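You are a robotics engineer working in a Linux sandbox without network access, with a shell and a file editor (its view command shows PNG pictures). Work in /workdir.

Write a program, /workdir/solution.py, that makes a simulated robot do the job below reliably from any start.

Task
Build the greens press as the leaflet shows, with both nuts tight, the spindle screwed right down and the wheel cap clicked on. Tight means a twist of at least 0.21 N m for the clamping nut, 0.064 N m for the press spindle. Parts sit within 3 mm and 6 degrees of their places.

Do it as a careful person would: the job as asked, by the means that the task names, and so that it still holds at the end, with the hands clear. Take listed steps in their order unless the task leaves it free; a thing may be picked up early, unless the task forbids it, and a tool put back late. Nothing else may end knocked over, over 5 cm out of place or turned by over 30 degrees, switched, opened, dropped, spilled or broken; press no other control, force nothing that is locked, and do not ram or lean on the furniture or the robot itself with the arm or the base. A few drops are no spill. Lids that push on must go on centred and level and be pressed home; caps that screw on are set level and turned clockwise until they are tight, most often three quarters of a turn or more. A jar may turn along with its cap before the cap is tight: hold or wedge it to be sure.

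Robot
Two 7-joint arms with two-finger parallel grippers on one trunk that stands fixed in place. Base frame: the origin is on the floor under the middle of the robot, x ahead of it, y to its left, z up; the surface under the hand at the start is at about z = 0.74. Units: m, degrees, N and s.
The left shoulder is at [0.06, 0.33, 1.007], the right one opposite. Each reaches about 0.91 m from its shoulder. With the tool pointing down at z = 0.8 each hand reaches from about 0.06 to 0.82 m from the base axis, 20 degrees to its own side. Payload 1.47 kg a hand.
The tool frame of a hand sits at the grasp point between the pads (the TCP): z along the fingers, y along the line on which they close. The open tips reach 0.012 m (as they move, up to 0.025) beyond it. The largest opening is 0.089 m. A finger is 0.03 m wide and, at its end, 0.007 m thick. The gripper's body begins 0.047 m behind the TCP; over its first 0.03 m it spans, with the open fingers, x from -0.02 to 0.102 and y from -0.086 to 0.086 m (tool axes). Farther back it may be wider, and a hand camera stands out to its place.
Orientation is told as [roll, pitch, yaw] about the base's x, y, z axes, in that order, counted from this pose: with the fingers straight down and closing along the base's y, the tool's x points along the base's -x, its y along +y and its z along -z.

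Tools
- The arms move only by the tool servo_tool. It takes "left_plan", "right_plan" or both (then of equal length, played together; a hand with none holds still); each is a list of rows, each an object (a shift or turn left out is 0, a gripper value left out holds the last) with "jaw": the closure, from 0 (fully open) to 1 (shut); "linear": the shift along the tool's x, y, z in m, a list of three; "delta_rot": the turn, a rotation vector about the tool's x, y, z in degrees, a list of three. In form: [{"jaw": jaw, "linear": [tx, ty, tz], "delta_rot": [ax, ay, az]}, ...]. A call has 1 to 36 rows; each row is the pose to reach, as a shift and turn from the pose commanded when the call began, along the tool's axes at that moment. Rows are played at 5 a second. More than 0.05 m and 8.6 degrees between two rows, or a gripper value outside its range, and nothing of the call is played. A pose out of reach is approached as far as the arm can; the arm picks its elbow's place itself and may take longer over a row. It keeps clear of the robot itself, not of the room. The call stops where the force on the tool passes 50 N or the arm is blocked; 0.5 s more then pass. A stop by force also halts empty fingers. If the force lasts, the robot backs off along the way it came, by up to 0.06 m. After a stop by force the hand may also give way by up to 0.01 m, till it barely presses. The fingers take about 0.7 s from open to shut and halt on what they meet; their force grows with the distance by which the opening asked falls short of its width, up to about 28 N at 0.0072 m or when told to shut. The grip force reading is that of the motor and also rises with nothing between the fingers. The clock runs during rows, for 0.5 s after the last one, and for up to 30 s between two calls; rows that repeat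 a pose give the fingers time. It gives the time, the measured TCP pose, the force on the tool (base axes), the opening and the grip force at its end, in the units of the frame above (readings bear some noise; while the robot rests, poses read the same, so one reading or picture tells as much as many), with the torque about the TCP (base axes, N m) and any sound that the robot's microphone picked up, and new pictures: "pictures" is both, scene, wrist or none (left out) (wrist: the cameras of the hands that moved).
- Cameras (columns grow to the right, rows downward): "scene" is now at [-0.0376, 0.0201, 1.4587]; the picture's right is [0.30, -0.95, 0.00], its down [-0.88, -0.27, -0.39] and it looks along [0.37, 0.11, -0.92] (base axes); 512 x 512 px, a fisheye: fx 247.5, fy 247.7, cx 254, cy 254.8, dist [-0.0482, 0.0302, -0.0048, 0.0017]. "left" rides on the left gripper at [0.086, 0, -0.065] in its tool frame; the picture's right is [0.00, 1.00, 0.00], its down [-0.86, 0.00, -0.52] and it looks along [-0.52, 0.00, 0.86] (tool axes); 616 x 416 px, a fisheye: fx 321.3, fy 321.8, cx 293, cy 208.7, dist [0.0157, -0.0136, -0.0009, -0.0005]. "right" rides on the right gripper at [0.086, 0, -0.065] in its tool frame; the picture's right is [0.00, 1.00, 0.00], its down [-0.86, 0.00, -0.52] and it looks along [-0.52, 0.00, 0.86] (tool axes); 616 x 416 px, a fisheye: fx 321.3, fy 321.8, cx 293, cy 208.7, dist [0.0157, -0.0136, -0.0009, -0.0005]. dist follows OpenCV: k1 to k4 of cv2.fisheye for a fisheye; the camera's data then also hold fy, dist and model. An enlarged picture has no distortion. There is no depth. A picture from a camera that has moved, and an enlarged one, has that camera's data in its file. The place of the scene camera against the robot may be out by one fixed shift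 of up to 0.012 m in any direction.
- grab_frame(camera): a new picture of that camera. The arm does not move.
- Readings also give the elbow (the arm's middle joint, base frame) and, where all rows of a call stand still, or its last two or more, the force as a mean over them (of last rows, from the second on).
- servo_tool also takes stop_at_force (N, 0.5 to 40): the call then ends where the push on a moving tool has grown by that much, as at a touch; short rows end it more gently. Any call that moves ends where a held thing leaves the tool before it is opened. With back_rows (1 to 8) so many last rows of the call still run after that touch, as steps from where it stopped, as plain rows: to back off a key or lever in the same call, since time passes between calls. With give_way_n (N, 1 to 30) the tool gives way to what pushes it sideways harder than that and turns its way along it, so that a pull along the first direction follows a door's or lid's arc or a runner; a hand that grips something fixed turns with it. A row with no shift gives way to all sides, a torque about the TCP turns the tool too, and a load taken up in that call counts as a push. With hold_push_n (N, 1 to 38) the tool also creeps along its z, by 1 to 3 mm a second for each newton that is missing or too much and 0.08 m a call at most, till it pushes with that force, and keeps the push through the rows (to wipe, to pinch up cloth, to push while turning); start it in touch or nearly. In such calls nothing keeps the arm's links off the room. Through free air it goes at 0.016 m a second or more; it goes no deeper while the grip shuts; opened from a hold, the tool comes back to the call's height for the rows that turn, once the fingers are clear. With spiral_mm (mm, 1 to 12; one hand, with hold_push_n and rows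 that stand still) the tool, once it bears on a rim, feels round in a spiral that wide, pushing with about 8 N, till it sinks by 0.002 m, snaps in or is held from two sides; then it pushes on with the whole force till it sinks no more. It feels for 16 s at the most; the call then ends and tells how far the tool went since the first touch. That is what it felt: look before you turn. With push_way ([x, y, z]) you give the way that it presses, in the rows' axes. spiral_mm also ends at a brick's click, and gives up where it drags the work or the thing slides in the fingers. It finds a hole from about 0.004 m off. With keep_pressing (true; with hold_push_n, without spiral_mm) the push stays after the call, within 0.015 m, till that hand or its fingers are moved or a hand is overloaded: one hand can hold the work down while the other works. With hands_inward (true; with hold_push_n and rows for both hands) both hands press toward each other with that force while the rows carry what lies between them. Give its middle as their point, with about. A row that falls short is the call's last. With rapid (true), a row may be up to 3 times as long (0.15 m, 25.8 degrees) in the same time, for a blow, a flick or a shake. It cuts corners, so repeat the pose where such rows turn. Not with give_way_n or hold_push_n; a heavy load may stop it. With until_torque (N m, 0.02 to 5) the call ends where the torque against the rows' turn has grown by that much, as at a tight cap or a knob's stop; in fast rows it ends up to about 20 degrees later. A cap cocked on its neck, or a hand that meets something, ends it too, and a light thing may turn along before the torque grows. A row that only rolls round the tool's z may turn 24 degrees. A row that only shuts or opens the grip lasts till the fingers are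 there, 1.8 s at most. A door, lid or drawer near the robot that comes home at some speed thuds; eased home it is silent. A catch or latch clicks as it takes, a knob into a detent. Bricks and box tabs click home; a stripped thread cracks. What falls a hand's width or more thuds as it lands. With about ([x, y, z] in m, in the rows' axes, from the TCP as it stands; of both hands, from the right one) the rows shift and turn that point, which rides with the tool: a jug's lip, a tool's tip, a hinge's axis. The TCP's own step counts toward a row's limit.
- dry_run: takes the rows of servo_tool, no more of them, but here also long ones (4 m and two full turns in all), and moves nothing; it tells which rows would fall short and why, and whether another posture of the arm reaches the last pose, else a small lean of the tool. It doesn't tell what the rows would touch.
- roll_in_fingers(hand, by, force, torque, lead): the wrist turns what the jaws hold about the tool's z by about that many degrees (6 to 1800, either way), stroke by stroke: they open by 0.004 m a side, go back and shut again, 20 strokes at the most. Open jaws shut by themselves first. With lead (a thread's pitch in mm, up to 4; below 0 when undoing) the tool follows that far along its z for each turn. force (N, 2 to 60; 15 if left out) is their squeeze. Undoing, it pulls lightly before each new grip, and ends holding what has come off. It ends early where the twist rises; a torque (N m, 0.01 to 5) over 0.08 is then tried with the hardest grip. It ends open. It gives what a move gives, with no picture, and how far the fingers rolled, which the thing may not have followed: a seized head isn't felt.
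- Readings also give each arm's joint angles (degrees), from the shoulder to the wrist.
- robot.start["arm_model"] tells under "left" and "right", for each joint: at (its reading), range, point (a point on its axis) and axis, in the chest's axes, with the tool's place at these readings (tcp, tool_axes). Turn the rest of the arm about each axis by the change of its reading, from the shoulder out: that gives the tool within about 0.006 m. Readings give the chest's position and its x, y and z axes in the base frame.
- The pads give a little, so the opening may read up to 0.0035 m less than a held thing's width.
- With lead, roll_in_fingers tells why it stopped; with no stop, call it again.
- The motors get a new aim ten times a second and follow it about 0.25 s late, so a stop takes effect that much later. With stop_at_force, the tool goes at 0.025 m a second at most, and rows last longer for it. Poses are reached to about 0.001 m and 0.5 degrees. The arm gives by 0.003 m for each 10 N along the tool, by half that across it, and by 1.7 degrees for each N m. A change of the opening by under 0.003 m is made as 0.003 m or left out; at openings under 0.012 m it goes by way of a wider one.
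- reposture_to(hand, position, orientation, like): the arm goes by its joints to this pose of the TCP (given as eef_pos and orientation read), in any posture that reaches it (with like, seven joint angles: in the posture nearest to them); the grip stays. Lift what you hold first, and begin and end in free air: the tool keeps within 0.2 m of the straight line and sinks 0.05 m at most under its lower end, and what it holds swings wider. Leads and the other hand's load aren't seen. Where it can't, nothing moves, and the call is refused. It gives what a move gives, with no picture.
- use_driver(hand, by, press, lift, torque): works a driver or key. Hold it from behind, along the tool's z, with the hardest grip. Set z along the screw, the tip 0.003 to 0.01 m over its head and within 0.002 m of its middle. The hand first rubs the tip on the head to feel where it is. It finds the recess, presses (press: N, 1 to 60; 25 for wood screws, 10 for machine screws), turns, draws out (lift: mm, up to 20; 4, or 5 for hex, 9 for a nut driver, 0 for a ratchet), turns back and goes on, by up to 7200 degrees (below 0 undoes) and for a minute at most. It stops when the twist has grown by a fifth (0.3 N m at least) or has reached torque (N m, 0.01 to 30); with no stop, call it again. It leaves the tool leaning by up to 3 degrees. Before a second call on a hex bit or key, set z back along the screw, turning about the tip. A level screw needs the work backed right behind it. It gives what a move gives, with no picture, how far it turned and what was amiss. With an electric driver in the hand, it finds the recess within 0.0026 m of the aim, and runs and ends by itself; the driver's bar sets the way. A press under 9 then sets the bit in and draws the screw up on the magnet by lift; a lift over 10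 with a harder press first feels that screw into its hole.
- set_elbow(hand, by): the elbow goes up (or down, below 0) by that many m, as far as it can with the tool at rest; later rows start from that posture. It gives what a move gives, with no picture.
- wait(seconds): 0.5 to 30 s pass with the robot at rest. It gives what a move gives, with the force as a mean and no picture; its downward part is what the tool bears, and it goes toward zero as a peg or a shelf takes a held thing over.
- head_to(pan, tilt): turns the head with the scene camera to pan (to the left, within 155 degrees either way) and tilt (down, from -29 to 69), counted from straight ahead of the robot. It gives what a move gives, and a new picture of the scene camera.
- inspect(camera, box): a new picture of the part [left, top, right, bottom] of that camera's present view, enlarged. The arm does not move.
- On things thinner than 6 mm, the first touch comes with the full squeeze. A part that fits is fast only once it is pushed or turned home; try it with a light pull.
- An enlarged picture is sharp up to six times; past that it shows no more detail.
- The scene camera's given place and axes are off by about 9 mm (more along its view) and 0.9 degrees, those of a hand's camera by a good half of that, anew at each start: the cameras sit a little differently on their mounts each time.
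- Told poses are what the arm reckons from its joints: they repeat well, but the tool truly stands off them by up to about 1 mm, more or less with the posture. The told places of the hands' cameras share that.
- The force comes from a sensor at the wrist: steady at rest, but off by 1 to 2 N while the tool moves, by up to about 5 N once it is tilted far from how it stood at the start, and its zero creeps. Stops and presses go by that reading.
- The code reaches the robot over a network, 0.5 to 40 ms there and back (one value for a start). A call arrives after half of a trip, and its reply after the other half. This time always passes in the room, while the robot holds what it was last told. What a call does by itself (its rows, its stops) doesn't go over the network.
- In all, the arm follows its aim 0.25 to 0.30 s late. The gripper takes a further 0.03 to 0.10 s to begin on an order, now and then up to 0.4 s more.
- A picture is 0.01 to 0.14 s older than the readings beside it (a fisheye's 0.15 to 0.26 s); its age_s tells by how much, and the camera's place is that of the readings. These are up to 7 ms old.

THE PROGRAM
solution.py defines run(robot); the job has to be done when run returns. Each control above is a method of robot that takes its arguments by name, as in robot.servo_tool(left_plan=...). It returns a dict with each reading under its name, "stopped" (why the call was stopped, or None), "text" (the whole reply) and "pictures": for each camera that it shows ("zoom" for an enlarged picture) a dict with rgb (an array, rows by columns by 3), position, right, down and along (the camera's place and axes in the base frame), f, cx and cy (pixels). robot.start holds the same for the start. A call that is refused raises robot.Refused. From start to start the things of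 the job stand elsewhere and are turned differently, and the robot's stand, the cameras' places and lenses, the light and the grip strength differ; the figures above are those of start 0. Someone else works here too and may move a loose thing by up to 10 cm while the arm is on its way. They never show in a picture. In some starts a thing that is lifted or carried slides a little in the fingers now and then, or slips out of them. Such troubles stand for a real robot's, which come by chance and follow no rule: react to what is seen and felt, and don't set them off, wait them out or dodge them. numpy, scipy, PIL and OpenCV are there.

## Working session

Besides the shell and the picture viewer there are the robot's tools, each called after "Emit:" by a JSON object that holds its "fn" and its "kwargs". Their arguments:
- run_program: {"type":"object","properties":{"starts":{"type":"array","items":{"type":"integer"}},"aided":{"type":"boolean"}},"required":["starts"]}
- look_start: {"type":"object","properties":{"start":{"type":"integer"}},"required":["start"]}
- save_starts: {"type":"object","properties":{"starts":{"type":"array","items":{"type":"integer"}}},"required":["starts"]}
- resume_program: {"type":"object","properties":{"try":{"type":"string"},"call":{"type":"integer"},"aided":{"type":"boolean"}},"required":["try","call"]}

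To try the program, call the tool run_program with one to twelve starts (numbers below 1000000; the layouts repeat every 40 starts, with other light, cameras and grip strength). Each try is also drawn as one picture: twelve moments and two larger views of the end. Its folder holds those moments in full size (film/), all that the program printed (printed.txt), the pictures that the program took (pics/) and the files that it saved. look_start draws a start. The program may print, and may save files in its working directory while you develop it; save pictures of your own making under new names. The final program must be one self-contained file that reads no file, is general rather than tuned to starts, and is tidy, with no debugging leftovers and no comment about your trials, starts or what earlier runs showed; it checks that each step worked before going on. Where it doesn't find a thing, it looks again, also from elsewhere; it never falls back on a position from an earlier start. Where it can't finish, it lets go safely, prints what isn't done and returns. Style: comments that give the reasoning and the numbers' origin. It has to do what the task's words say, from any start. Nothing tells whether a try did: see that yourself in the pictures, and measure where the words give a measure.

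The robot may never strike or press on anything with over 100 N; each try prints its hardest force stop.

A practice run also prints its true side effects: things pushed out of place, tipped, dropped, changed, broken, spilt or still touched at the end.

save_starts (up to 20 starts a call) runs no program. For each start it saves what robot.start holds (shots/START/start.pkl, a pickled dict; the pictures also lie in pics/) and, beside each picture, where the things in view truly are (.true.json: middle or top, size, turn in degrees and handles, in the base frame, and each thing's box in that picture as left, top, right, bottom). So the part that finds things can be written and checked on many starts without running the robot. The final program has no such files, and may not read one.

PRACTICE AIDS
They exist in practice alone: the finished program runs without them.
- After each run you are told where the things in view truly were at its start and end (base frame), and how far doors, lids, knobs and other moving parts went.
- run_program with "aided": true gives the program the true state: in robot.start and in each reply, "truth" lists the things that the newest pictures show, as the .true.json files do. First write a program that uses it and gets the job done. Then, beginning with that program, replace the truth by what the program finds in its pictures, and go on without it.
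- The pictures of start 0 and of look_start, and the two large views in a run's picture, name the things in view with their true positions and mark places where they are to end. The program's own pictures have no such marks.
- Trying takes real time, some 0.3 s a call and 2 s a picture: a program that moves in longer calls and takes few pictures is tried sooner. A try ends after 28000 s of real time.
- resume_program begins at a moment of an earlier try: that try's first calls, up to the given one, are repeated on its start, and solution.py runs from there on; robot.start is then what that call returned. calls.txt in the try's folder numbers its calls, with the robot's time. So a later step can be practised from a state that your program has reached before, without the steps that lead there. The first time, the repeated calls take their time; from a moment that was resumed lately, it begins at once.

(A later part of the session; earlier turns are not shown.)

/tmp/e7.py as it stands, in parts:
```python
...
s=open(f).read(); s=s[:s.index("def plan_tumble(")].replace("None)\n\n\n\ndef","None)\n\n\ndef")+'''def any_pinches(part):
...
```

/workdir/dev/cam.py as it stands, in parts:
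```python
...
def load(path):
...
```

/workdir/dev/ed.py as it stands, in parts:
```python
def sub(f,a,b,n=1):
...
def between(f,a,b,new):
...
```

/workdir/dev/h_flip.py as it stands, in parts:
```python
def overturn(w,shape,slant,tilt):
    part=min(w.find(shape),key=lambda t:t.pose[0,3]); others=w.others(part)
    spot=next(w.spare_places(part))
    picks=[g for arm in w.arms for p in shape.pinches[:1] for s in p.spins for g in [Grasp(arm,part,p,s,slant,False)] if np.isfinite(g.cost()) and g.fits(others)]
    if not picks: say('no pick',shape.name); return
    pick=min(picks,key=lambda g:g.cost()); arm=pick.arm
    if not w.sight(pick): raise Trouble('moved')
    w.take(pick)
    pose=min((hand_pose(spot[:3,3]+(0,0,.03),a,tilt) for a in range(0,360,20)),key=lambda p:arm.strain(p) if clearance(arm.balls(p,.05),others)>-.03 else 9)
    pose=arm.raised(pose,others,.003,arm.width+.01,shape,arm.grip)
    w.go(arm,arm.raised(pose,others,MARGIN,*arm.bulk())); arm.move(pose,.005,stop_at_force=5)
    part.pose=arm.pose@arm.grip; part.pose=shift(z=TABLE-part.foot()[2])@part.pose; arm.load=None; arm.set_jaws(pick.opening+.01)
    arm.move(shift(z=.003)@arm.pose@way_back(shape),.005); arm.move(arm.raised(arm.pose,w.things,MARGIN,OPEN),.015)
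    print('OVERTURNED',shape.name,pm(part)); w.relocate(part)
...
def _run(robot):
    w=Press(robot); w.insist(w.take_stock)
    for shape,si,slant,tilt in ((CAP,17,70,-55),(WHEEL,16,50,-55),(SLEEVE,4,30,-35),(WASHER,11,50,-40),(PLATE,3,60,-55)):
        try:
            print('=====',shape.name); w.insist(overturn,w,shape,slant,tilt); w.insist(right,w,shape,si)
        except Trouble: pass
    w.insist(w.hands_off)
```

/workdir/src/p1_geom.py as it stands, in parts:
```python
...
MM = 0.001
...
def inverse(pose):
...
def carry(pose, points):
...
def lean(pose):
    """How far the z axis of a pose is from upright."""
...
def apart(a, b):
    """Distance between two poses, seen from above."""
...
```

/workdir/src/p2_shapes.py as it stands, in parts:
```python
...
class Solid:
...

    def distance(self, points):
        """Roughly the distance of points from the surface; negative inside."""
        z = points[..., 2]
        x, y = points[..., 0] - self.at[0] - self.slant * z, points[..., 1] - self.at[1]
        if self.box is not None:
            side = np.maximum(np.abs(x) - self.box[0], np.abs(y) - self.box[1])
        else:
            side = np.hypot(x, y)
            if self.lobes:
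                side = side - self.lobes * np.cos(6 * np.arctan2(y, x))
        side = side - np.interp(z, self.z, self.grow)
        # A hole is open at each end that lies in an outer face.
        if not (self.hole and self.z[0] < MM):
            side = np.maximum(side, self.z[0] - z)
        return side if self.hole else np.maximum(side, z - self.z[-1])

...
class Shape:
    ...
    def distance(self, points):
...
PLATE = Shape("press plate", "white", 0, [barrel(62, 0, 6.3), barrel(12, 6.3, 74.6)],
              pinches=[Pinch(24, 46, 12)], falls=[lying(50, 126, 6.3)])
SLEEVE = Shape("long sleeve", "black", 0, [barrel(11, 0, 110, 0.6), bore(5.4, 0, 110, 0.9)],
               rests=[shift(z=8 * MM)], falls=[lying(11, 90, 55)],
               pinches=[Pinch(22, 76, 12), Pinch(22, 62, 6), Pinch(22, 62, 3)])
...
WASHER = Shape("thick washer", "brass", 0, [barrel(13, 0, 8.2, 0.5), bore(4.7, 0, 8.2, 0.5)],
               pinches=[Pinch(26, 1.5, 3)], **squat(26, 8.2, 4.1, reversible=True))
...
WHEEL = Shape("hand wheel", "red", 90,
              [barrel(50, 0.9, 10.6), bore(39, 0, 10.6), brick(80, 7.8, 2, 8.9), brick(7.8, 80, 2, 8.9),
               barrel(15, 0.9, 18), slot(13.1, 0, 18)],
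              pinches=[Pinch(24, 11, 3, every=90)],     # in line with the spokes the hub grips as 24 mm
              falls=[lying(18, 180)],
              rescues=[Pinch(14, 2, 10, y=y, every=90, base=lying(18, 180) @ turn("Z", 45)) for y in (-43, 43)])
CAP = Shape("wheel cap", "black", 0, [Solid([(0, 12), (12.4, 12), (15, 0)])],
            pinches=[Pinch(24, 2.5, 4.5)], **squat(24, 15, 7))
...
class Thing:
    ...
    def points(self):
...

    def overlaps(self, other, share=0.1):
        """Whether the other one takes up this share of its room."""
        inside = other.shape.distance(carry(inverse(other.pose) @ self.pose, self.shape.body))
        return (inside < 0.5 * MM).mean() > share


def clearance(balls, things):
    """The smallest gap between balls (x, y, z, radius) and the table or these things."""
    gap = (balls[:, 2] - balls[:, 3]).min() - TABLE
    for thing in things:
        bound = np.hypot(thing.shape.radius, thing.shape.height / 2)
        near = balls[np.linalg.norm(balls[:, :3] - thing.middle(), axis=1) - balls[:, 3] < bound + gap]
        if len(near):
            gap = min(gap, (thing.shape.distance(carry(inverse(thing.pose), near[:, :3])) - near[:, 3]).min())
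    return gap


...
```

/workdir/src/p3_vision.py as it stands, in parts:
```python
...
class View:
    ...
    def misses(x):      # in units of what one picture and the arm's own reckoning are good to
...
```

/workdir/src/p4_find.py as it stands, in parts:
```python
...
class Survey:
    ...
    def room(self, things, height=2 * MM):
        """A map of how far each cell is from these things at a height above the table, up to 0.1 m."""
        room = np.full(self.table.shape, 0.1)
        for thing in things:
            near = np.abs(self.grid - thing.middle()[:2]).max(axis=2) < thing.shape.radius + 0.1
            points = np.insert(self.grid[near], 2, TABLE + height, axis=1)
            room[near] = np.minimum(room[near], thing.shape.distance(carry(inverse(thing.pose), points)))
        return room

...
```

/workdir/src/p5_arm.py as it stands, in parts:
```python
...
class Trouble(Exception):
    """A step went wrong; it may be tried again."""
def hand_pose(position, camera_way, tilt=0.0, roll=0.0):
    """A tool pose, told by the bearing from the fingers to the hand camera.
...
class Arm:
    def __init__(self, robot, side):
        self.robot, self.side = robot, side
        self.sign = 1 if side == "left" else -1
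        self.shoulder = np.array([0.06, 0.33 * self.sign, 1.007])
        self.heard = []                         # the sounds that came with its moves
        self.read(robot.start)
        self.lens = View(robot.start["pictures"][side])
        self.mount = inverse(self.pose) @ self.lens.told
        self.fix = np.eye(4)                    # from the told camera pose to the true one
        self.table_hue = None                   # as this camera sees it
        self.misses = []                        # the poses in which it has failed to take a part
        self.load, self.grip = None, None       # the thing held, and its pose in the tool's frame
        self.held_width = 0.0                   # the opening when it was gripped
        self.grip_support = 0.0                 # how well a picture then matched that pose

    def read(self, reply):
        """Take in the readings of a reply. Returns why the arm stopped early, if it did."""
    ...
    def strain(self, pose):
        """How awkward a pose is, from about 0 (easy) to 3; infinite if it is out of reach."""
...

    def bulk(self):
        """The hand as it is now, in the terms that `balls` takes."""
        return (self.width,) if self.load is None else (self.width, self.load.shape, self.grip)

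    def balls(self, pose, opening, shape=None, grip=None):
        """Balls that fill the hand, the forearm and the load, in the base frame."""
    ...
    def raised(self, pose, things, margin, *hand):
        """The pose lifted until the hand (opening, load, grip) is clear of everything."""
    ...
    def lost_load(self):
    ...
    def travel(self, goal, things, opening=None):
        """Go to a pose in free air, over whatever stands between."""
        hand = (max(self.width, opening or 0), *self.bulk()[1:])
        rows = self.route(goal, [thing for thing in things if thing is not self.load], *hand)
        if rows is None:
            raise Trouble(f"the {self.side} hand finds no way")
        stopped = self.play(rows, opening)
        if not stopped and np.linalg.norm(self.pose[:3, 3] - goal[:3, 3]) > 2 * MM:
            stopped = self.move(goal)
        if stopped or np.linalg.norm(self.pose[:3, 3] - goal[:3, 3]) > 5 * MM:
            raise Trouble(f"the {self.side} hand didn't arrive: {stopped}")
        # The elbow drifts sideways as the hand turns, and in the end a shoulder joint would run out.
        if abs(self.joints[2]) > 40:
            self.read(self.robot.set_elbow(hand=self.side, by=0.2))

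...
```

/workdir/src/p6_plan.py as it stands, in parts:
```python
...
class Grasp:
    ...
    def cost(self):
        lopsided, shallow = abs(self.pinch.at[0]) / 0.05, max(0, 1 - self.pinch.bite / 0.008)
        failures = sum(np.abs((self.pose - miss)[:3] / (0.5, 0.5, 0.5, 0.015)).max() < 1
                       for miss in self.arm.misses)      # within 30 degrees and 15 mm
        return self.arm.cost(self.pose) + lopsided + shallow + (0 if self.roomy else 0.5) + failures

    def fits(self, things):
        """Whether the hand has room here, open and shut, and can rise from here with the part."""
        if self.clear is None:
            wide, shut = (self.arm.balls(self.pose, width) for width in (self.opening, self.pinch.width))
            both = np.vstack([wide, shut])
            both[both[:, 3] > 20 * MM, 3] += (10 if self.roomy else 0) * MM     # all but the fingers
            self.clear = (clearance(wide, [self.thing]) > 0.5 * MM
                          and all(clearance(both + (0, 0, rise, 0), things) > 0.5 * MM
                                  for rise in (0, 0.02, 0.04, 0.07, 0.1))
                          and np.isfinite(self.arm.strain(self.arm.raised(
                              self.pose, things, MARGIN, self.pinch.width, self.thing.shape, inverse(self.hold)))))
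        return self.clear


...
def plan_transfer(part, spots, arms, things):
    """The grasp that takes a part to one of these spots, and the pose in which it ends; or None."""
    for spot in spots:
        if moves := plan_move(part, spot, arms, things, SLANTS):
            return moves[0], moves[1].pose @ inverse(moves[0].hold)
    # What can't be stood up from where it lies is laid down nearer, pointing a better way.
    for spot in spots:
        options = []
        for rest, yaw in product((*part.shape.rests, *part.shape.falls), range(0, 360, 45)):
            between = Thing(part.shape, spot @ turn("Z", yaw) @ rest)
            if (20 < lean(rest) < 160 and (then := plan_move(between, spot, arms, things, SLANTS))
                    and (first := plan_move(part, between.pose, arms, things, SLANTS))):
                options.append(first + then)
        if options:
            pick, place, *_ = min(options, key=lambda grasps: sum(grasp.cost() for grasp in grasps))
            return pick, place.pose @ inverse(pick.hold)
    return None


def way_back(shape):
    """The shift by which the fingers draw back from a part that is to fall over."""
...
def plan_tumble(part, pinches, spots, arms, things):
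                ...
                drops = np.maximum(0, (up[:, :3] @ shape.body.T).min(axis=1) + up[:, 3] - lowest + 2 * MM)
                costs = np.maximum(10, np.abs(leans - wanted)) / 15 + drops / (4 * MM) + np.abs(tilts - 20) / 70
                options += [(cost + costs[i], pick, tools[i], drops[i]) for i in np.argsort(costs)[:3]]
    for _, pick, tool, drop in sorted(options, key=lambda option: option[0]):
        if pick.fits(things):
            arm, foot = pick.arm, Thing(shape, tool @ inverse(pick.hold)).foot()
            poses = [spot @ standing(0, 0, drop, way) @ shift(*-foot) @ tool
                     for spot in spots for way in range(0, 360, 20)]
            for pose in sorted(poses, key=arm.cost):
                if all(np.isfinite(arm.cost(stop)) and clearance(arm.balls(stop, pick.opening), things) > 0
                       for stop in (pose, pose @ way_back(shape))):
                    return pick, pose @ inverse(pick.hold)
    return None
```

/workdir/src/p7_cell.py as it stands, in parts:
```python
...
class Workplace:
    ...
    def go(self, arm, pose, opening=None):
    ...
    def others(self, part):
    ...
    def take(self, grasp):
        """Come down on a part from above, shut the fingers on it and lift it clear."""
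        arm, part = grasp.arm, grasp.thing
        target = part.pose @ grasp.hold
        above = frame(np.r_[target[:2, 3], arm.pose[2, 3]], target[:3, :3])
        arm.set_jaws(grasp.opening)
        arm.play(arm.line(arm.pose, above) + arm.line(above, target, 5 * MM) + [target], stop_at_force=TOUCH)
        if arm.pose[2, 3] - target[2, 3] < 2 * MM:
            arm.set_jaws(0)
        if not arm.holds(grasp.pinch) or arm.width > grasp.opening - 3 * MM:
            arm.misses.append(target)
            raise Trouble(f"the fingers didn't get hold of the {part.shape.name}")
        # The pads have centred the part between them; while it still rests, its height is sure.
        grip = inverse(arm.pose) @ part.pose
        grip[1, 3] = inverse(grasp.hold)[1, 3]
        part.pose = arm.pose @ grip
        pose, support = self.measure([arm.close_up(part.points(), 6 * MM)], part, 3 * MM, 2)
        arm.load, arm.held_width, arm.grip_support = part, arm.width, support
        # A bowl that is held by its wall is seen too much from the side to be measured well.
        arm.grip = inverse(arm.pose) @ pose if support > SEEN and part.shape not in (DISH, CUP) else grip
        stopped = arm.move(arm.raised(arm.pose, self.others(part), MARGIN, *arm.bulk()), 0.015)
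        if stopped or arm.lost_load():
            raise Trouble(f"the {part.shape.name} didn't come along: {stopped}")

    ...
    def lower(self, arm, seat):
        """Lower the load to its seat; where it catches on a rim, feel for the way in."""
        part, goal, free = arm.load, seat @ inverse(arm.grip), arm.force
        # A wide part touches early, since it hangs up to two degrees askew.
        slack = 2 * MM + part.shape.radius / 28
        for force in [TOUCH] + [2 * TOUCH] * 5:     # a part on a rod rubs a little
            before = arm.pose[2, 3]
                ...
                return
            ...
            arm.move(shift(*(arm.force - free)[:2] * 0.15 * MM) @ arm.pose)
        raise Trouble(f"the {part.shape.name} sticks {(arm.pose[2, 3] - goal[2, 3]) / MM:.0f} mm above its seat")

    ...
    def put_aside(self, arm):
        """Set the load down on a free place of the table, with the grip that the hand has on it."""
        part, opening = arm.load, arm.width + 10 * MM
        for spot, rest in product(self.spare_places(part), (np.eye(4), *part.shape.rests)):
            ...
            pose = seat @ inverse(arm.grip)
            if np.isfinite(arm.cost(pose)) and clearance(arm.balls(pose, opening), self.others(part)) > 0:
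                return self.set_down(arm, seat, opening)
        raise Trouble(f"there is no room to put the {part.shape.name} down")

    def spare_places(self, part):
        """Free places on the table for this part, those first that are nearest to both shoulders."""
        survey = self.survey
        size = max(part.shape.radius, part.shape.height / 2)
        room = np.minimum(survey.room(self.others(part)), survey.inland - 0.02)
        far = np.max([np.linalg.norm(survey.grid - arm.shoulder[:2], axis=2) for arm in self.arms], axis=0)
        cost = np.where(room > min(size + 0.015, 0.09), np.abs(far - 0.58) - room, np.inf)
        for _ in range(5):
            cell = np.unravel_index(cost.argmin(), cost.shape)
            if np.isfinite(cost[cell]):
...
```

```bash
cd /workdir; for s in 205 212; do grep -v "found\|STATE\|Mishap\| cal \|repos\|sight\|take\|let_go" runs/041_start$s/log.txt | cut -c1-200 | awk '!seen[substr($0,1,28)]++' | head -40; done
```

```text
===== wheel cap
no pick wheel cap
UPRIGHT wheel cap 0
===== hand wheel
 pick hand wheel right (0.507 -0.017 z9 lean0 b1) [-89.  50.  -0.] w24 tight t171 call 76
   #87 servo r {} z57.5 F [-0.3, 0.2, -0.4] w 0.0 stopped in row 3 (right hand): the held thing left the tool; the commanded pose is now the measured one 
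TROUBLE the hand wheel didn't come along: stopped in row 3 (right hand): the held thing left the tool; the commanded pose is now the measured one
  HUNT hand wheel 7s round 1 0.85(0.512 -0.016 z8 lean0 b1) 0.18(0.522 0.003 z10 lean180 b-173) 0.15(0.549 -0.018 z8 lean179 b-178) 0.14(0.495 -0.005 z11 lean179 b-93) 0.12(0.488 -0.014 z9 lean0 b-4)
  o4 IDENT hand wheel at [ 0.512 -0.016  0.74 ] -> (0.511 -0.017 z8 lean0 b1) TRUE (0.510 -0.017 z9 tilt0 yaw91.0) 3s
 pick hand wheel right (0.511 -0.017 z8 lean0 b1) [-89.  50.  -0.] w24 tight t277 call 119
TROUBLE the right hand finds no way
 set down (0.505 -0.043 z0 lean0 b30) [-60.  50.   0.] 
   #133 servo r {'stop_at_force': 5} z37.1 F [-0.1, 0.4, -0.5] w 0.0229 stopped in row 13 (right hand): FORCE;  
 pick hand wheel left (0.506 -0.042 z9 lean0 b30) [30. 50. -0.] w24 tight t321 call 140
TROUBLE the left hand finds no way
   #156 servo l {'stop_at_force': 5} z38.3 F [0.5, 0.1, -0.7] w 0.0229 stopped in row 13 (left hand): FORCE;  
   #175 servo l {'stop_at_force': 5} z38.3 F [0.7, 0.1, -0.9] w 0.0229 stopped in row 13 (left hand): FORCE;  
   #194 servo l {'stop_at_force': 5} z37.9 F [0.3, 0.3, -1.7] w 0.0229 stopped in row 13 (left hand): FORCE;  
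TROUBLE it went wrong too often
===== long sleeve
 pick long sleeve left (0.708 0.681 z63 lean0 b-0) [30. 30. -0.] w22 tight t403 call 208
TROUBLE there is no room to put the long sleeve down
===== thick washer
 pick thick washer left (0.374 -0.057 z4 lean0 b-0) [-150.   50.   -0.] w26 tight t440 call 233
OVERTURNED thick washer (0.493 0.074 z12 lean90 b-80)
  o24 IDENT thick washer at [0.493 0.074 0.74 ] -> (0.526 0.075 z4 lean0 b0) TRUE (0.526 0.075 z4 tilt0 yaw-102.0) 1s
UPRIGHT thick washer 0
===== press plate
 pick press plate right (0.638 0.015 z37 lean0 b-0) [-45.  60.  -0.] w24 tight t484 call 259
 set down (0.640 -0.000 z0 lean0 b150) [105.  60.  -0.] 
   #273 servo r {'stop_at_force': 5} z70.2 F [-0.8, 0.0, -0.3] w 0.0239 stopped in row 13 (right hand): FORCE;  
   #294 servo r {'stop_at_force': 5} z75.9 F [-0.4, 0.4, -0.7] w 0.0239 stopped in row 12 (right hand): FORCE;  
   #315 servo r {'stop_at_force': 5} z71.4 F [-1.4, 0.0, -0.3] w 0.0237 stopped in row 13 (right hand): FORCE;  
   #334 servo r {'stop_at_force': 5} z71.2 F [-1.4, -0.1, -0.2] w 0.0237 stopped in row 14 (right hand): FORCE;  
   #353 servo r {'stop_at_force': 5} z71.8 F [-1.2, 0.0, -0.6] w 0.0237 stopped in row 13 (right hand): FORCE;  
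   #374 servo r {'stop_at_force': 5} z71.4 F [-0.2, 0.5, -0.6] w 0.0237 stopped in row 14 (right hand): FORCE;  
calls 382 t690 jmax [ 97.  79.  68. 141.  70.  97. 153.]
===== wheel cap
no pick wheel cap
UPRIGHT wheel cap 0
===== hand wheel
 pick hand wheel left (0.556 -0.084 z9 lean0 b1) [-89.  50.  -0.] w24 tight t231 call 111
  o3 IDENT hand wheel at [ 0.556 -0.084  0.741] -> None TRUE (0.499 -0.118 z9 tilt0 yaw90.0) 9s
   examine: no
TROUBLE the hand wheel is gone from its place
  HUNT hand wheel 8s round 1 0.91(0.499 -0.117 z10 lean1 b0) 0.13(0.498 -0.081 z9 lean180 b-90) 0.13(0.463 -0.117 z9 lean180 b-106) 0.12(0.489 -0.144 z9 lean1 b68) 0.12(0.540 -0.115 z8 lean180 b-163)
  o5 IDENT hand wheel at [ 0.499 -0.117  0.741] -> (0.498 -0.118 z8 lean0 b0) TRUE (0.499 -0.118 z9 tilt0 yaw90.0) 3s
 pick hand wheel left (0.498 -0.118 z8 lean0 b0) [ 0. 50.  0.] w24 tight t356 call 157
TROUBLE the left hand finds no way
 set down (0.475 -0.078 z0 lean0 b-120) [-120.   50.   -0.] 
   #173 servo l {'stop_at_force': 5} z37.6 F [-0.2, -0.1, 0.3] w 0.0228 stopped in row 13 (left hand): FORCE;  
 pick hand wheel left (0.476 -0.078 z9 lean0 b-119) [-119.   50.   -0.] w24 tight t405 call 178
   #192 servo l {'stop_at_force': 5} z39.0 F [-0.3, -0.1, 0.2] w 0.0228 stopped in row 13 (left hand): FORCE;  
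   #211 servo l {'stop_at_force': 5} z37.7 F [-0.1, 0.0, 0.4] w 0.0228 stopped in row 13 (left hand): FORCE;  
   #230 servo l {'stop_at_force': 5} z37.8 F [-0.7, 0.1, 0.5] w 0.0228 stopped in row 13 (left hand): FORCE;  
 pick hand wheel left (0.475 -0.077 z9 lean0 b-120) [-120.   50.   -0.] w24 tight t475 call 235
TROUBLE it went wrong too often
===== long sleeve
 pick long sleeve left (0.802 0.577 z63 lean0 b-0) [15. 30. -0.] w22 tight t485 call 244
OVERTURNED long sleeve (0.617 -0.125 z30 lean65 b-160)
  o23 IDENT long sleeve at [ 0.617 -0.125  0.74 ] -> (0.623 -0.173 z11 lean90 b-165) TRUE (0.623 -0.173 z10 tilt90 yaw-75.0) 9s
 pick long sleeve right (0.623 -0.173 z11 lean90 b-165) [13. 30.  5.] w22 roomy t544 call 267
 set down (0.578 -0.140 z0 lean0 b120) [-74. -60.   1.] 
   #278 servo r {'stop_at_force': 5} z86.5 F [-0.8, 0.2, 0.4] w 0.0208 stopped in row 14 (right hand): FORCE;  
UPRIGHT long sleeve 1
===== thick washer
 pick thick washer left (0.416 -0.238 z4 lean0 b0) [-135.   50.   -0.] w26 tight t582 call 283
OVERTURNED thick washer (0.559 -0.025 z13 lean90 b-180)
  o30 IDENT thick washer at [ 0.559 -0.025  0.74 ] -> (0.560 -0.039 z13 lean90 b172) TRUE (0.559 -0.039 z12 tilt90 yaw-98.0) 4s
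 pick thick washer right (0.560 -0.039 z13 lean90 b172) [174. -30.   4.] w26 roomy t633 call 309
 set down (0.602 -0.028 z8 lean45 b20) [19. 15.  1.] TUMBLE
   #321 servo r {'stop_at_force': 5} z29.1 F [-0.3, -0.1, -0.2] w 0.0244 stopped in row 13 (right hand): FORCE;  
  o34 IDENT thick washer at [ 0.605 -0.028  0.74 ] -> (0.606 -0.028 z4 lean0 b0) TRUE (0.605 -0.027 z4 tilt0 yaw130.0) 2s
UPRIGHT thick washer 1
===== press plate
 pick press plate right (0.695 -0.079 z37 lean0 b-0) [90. 60. -0.] w24 tight t704 call 330
TROUBLE the right hand finds no way
```

```bash
cd /workdir; cat > /tmp/e9.py <<'E'
exec(open('/workdir/dev/ed.py').read())
f='/workdir/dev/h_flip.py'
between(f,"    pose=min((hand_pose(spot","    w.go(arm,arm.raised",'''    poses=[arm.raised(hand_pose(s[:3,3],a,tilt),others,.003,arm.width+.01,shape,arm.grip) for s in w.spare_places(part) for a in range(0,360,20)]
    pose=min(poses,key=lambda p:arm.strain(p)+p[2,3]*50)
''')
sub(f,"((CAP,17,70,-55),(WHEEL,16,50,-55),(SLEEVE,4,30,-35),(WASHER,11,50,-40),(PLATE,3,60,-55))","((CAP,17,60,-62),(WHEEL,16,50,-58),(PLATE,3,60,-55))")
f='/workdir/src/p6_plan.py'
between(f,"        failures = sum(","    def fits(",'''        return (self.arm.cost(self.pose) + self.arm.failures(self.pose)
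                + lopsided + shallow + (0 if self.roomy else 0.5))

''')
sub(f,'''            if (20 < lean(rest) < 160 and (then :=''','''            if (20 < lean(rest) < 160 and between.gap(things) > 0.01
                    and (then :=''')
sub(f,'''                if all(np.isfinite(arm.cost(stop)) and clearance(arm.balls(stop, pick.opening), things) > 0
                       for stop in (pose, pose @ way_back(shape))):
                    return pick, pose @ inverse(pick.hold)''','''                end = Thing(shape, pose @ inverse(pick.hold))
                if all(np.isfinite(arm.cost(stop)) and clearance(arm.balls(stop, pick.opening), things) > 0
                       for stop in (pose, pose @ way_back(shape))) and end.gap(things) > 0.01:
                    return pick, end.pose''')
sub(f,"for pose in sorted(poses, key=arm.cost):","for pose in sorted(poses, key=lambda pose: arm.cost(pose) + arm.failures(pose)):")
f='/workdir/src/p2_shapes.py'
sub(f,'''    def overlaps(self, other, share=0.1):
        """Whether the other one takes up this share of its room."""
        inside = other.shape.distance(carry(inverse(other.pose) @ self.pose, self.shape.body))
        return (inside < 0.5 * MM).mean() > share
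''','''    def distance(self, points):
        return self.shape.distance(carry(inverse(self.pose), points))

    def gap(self, things):
        return min(thing.distance(self.points()).min() for thing in things)

    def overlaps(self, other, share=0.1):
        """Whether the other one takes up this share of its room."""
        return (other.distance(self.points()) < 0.5 * MM).mean() > share
''')
sub(f,"(thing.shape.distance(carry(inverse(thing.pose), near[:, :3])) - near[:, 3])","(thing.distance(near[:, :3]) - near[:, 3])")
sub('/workdir/src/p4_find.py',"thing.shape.distance(carry(inverse(thing.pose), points))","thing.distance(points)")
f='/workdir/src/p5_arm.py'
sub(f,"# the poses in which it has failed to take a part","# the poses in which something went wrong")
sub(f,"    def bulk(self):",'''    def failures(self, pose):
        """How often things went wrong within 15 mm and 30 degrees of this pose, at any height."""
        return sum(apart(pose, miss) < 15 * MM and np.abs(pose - miss)[:3, :3].max() < 0.5 for miss in self.misses)

    def failed(self, pose, what):
        """The trouble to raise; next time another way is preferred."""
        self.misses.append(pose)
        return Trouble(what)

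    def bulk(self):''')
sub(f,'''raise Trouble(f"the {self.side} hand finds no way")''','''raise self.failed(goal, f"the {self.side} hand finds no way")''')
sub(f,'''        if stopped or np.linalg.norm(self.pose[:3, 3] - goal[:3, 3]) > 5 * MM:
            raise Trouble(f"the {self.side} hand didn't arrive: {stopped}")
''','''        if self.load is not None and self.lost_load():
            raise Trouble(f"the {self.load.shape.name} has slipped out")
        if stopped or np.linalg.norm(self.pose[:3, 3] - goal[:3, 3]) > 5 * MM:
            raise self.failed(goal, f"the {self.side} hand didn't arrive: {stopped}")
''')
f='/workdir/src/p7_cell.py'
sub(f,'''            arm.misses.append(target)
            raise Trouble(f"the fingers didn't''','''            raise arm.failed(target, f"the fingers didn't''')
sub(f,'''        raise Trouble(f"the {part.shape.name} sticks {(arm.pose[2, 3] - goal[2, 3]) / MM:.0f} mm above its seat")''',
'''        raise arm.failed(goal, f"the {part.shape.name} sticks {(arm.pose - goal)[2, 3] / MM:.0f} mm above its seat")''')
between(f,"        size = max(part.shape.radius, part.shape.height / 2)\n        room","            cell = np.unravel",'''        room = np.minimum(survey.room(self.others(part)), survey.inland - 0.02)
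        far = np.max([np.linalg.norm(survey.grid - arm.shoulder[:2], axis=2) for arm in self.arms], axis=0)
        cost = np.where(room > part.shape.radius + 0.015, np.abs(far - 0.58) - 1.5 * room, np.inf)
        for _ in range(6):
''')
sub(f,'''            if np.isfinite(arm.cost(pose)) and clearance(arm.balls(pose, opening), self.others(part)) > 0:
''','''            if (np.isfinite(arm.cost(pose)) and not arm.failures(pose) and Thing(part.shape, seat).gap(others) > 0.01
                    and clearance(arm.balls(pose, opening), others) > 0):
''')
sub(f,"part, opening = arm.load, arm.width + 10 * MM","part, others, opening = arm.load, self.others(arm.load), arm.width + 10 * MM")
E
python3 /tmp/e9.py; dev/mk.sh dev/h_base.py dev/h_job.py dev/h_flip.py; timeout 100 python3 /tmp/t5.py | grep -v "^  *[lr] "
```

```text
    nut [0.65 0.42] b0 l180 ok l[-85 60  0] >[ -7 -35  0]@0.46 r[ 92 -30  0] >[10 25 0]@0.67 jmax [ 51  54  40 133  62  94 136] elb1.14 2s
    spindle [ 0.59 -0.13] b-40 l80 ok r[121 30  0] >[-134 -50  0]@0.45 jmax [ 46  50  45 147  98  86 139] elb1.15 2s
    spindle [ 0.61 -0.18] b-77 l80 ok r[90 30 0] >[138 -50  0]@0.58 jmax [ 72  39  58 124  90  84 125] elb1.20 2s
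```

Emit:
{"fn": "run_program", "kwargs": {"starts": [205,212], "aided": true}}

```text
start 205: the program ran to its end; ended at 3381 s after 1237 calls; force stops 0; side effects: none; picture: runs/042_start205/film.png
truly, at the start (base frame, m): press stand middle [0.627, 0.242, 0.83], turned -91.0 degrees; drip dish middle [0.632, 0.483, 0.754], turned -89.0 degrees; cross trivet middle [0.504, 0.69, 0.746], turned 104.0 degrees; strainer cup middle [0.454, 0.464, 0.77], turned -87.0 degrees; press plate middle [0.635, 0.015, 0.777], turned -90.0 degrees; long sleeve middle [0.707, 0.68, 0.803], turned -85.0 degrees; cross beam middle [0.391, 0.223, 0.746], turned -97.0 degrees; short spacer middle [0.745, -0.133, 0.748], turned 160.0 degrees; thick washer middle [0.373, -0.057, 0.744], turned 18.0 degrees; long sleeve middle [0.712, 0.624, 0.803], turned -85.0 degrees; cross beam middle [0.481, 0.22, 0.746], turned -98.0 degrees; short spacer middle [0.352, 0.066, 0.748], turned 121.0 degrees; thick washer middle [0.391, -0.184, 0.744], turned 42.0 degrees; square bush middle [0.446, -0.148, 0.753], turned 4.0 degrees; hand wheel middle [0.507, -0.016, 0.749], turned 91.0 degrees; clamping nut middle [0.599, -0.101, 0.748], turned 38.0 degrees
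truly, at the end (base frame, m): press stand middle [0.627, 0.242, 0.83], turned -91.0 degrees; drip dish middle [0.632, 0.483, 0.754], turned -89.0 degrees; cross trivet middle [0.504, 0.69, 0.746], turned 104.0 degrees; strainer cup middle [0.454, 0.464, 0.77], turned -87.0 degrees; press plate middle [0.539, 0.009, 0.771], turned 153.0 degrees; long sleeve middle [0.707, 0.68, 0.803], turned -85.0 degrees; cross beam middle [0.391, 0.223, 0.746], turned -97.0 degrees; short spacer middle [0.745, -0.133, 0.748], turned 160.0 degrees; thick washer middle [0.373, -0.057, 0.744], turned 18.0 degrees; long sleeve middle [0.712, 0.624, 0.803], turned -85.0 degrees; cross beam middle [0.481, 0.22, 0.746], turned -98.0 degrees; short spacer middle [0.352, 0.066, 0.748], turned 121.0 degrees; thick washer middle [0.391, -0.184, 0.744], turned 42.0 degrees; square bush middle [0.446, -0.148, 0.753], turned 4.0 degrees; hand wheel middle [0.387, -0.09, 0.79], turned 171.0 degrees; clamping nut middle [0.599, -0.101, 0.748], turned 38.0 degrees
no pick wheel cap
UPRIGHT wheel cap 0
TROUBLE the hand wheel is gone from its place
TROUBLE the hand wheel is nowhere to be seen
TROUBLE the hand wheel is nowhere to be seen
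TROUBLE the hand wheel is nowhere to be seen
TROUBLE the hand wheel is nowhere to be seen
TROUBLE the hand wheel is nowhere to be seen
TROUBLE it went wrong too often
TROUBLE the press plate has slipped out
TROUBLE the fingers didn't get hold of the press plate
TROUBLE the fingers didn't get hold of the press plate
TROUBLE the fingers didn't get hold of the press plate
TROUBLE the fingers didn't get hold of the press plate
TROUBLE the fingers didn't get hold of the press plate
TROUBLE the fingers didn't get hold of the press plate
TROUBLE it went wrong too often
calls 1237 t3690 jmax [ 97.  78.  63. 144.  93.  97. 153.]

start 212: the program ran to its end; ended at 2627 s after 1022 calls; force stops 0; side effects: none; picture: runs/042_start212/film.png
truly, at the start (base frame, m): press stand middle [0.68, 0.153, 0.83], turned -86.0 degrees; drip dish middle [0.658, 0.386, 0.754], turned -90.0 degrees; cross trivet middle [0.654, 0.583, 0.746], turned 131.0 degrees; strainer cup middle [0.475, 0.352, 0.77], turned -86.0 degrees; press plate middle [0.695, -0.079, 0.777], turned -94.0 degrees; long sleeve middle [0.802, 0.578, 0.803], turned -79.0 degrees; cross beam middle [0.45, 0.116, 0.746], turned -87.0 degrees; short spacer middle [0.406, -0.182, 0.748], turned 143.0 degrees; thick washer middle [0.49, -0.316, 0.744], turned 38.0 degrees; long sleeve middle [0.813, 0.523, 0.803], turned -79.0 degrees; cross beam middle [0.521, 0.128, 0.746], turned -89.0 degrees; short spacer middle [0.444, -0.321, 0.748], turned -1.0 degrees; thick washer middle [0.415, -0.239, 0.744], turned 43.0 degrees; square bush middle [0.483, -0.206, 0.753], turned -147.0 degrees; hand wheel middle [0.555, -0.084, 0.749], turned 92.0 degrees; clamping nut middle [0.643, -0.197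, 0.748], turned -26.0 degrees
truly, at the end (base frame, m): press stand middle [0.68, 0.153, 0.83], turned -86.0 degrees; drip dish middle [0.658, 0.386, 0.754], turned -90.0 degrees; cross trivet middle [0.656, 0.583, 0.746], turned 131.0 degrees; strainer cup middle [0.475, 0.352, 0.77], turned -86.0 degrees; press plate middle [0.517, 0.544, 0.771], turned 125.0 degrees; long sleeve middle [0.802, 0.578, 0.803], turned -79.0 degrees; cross beam middle [0.45, 0.116, 0.746], turned -87.0 degrees; short spacer middle [0.406, -0.182, 0.748], turned 143.0 degrees; thick washer middle [0.49, -0.316, 0.744], turned 38.0 degrees; long sleeve middle [0.813, 0.523, 0.803], turned -79.0 degrees; cross beam middle [0.521, 0.128, 0.746], turned -89.0 degrees; short spacer middle [0.444, -0.321, 0.748], turned -1.0 degrees; thick washer middle [0.415, -0.239, 0.744], turned 43.0 degrees; square bush middle [0.483, -0.206, 0.753], turned -147.0 degrees; hand wheel middle [0.486, -0.09, 0.751], turned -89.0 degrees; clamping nut middle [0.643, -0.197, 0.748], turned -26.0 degrees
TROUBLE the wheel cap is gone from its place
no pick wheel cap
TROUBLE no hand can take the wheel cap to its place
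TROUBLE no hand can take the wheel cap to its place
TROUBLE no hand can take the wheel cap to its place
TROUBLE no hand can take the wheel cap to its place
TROUBLE the wheel cap is nowhere to be seen
TROUBLE no hand can take the wheel cap to its place
TROUBLE it went wrong too often
TROUBLE the hand wheel is gone from its place
TROUBLE the hand wheel is gone from its place
no pick hand wheel
TROUBLE the fingers didn't get hold of the hand wheel
TROUBLE the fingers didn't get hold of the hand wheel
UPRIGHT hand wheel 1
TROUBLE the fingers didn't get hold of the press plate
TROUBLE the fingers didn't get hold of the press plate
TROUBLE the fingers didn't get hold of the press plate
TROUBLE the fingers didn't get hold of the press plate
TROUBLE the fingers didn't get hold of the press plate
TROUBLE the fingers didn't get hold of the press plate
TROUBLE it went wrong too often
calls 1022 t2949 jmax [140.  80. 165. 145. 103.  96. 146.]
```

```bash
cd /workdir; ls; ls src dev runs | head -120; wc -l src/*; cat dev/mk.sh
```

```text
__pycache__
dev
pics
runs
shots
solution.py
src
src_bak1
src_bak2
src_bak3
src_bak4
start0
dev:
base.py
cam.py
det.py
dims.py
ed.py
h_base.py
h_c2.py
h_cal.py
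h_dims.py
h_flip.py
h_job.py
h_kin.py
h_sp.py
h_survey.py
h_t1.py
h_t2.py
kin.py
kjob.py
ksim.py
mk.sh
ov.py
st.py
sv.py
tools.py

runs:
002_start1
004_start0
005_start0
006_start0
007_start0
008_start0
009_start13
010_start40
010_start51
011_start40
011_start41
011_start42
011_start43
011_start44
011_start45
011_start46
011_start47
011_start48
011_start49
012_start41
012_start42
012_start43
012_start46
012_start47
013_start46
014_start46
015_start46
016_start46
017_start46
018_start46
019_start46
020_start46
021_start46
022_start63
022_start67
022_start73
023_start63
024_start63
025_start73
026_start73
027_start73
028_start73
029_start73
030_start73
031_start73
032_start73
033_start81
033_start82
033_start83
033_start86
034_start46
034_start83
035_start82
035_start83
036_start121
036_start122
036_start126
036_start143
037_start120
037_start124
037_start125
037_start127
037_start128
037_start129
037_start130
037_start131
037_start132
037_start133
037_start134
037_start162
038_start200
038_start202
038_start204
038_start205
038_start207
038_start208
038_start209
038_start212
038_start213
038_start214
039_start205
039_start207
040_start205
041_start205
041_start212
042_start205
042_start212

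src:
p1_geom.py
p2_shapes.py
p3_vision.py
p4_find.py
   81 src/p1_geom.py
  305 src/p2_shapes.py
  310 src/p3_vision.py
  139 src/p4_find.py
  288 src/p5_arm.py
  132 src/p6_plan.py
  417 src/p7_cell.py
  208 src/p8_job.py
 1880 total
#!/bin/bash
# builds solution.py from the parts, plus an optional harness
cd /workdir; cat src/p*.py "$@" > solution.py; python3 -m py_compile solution.py
```

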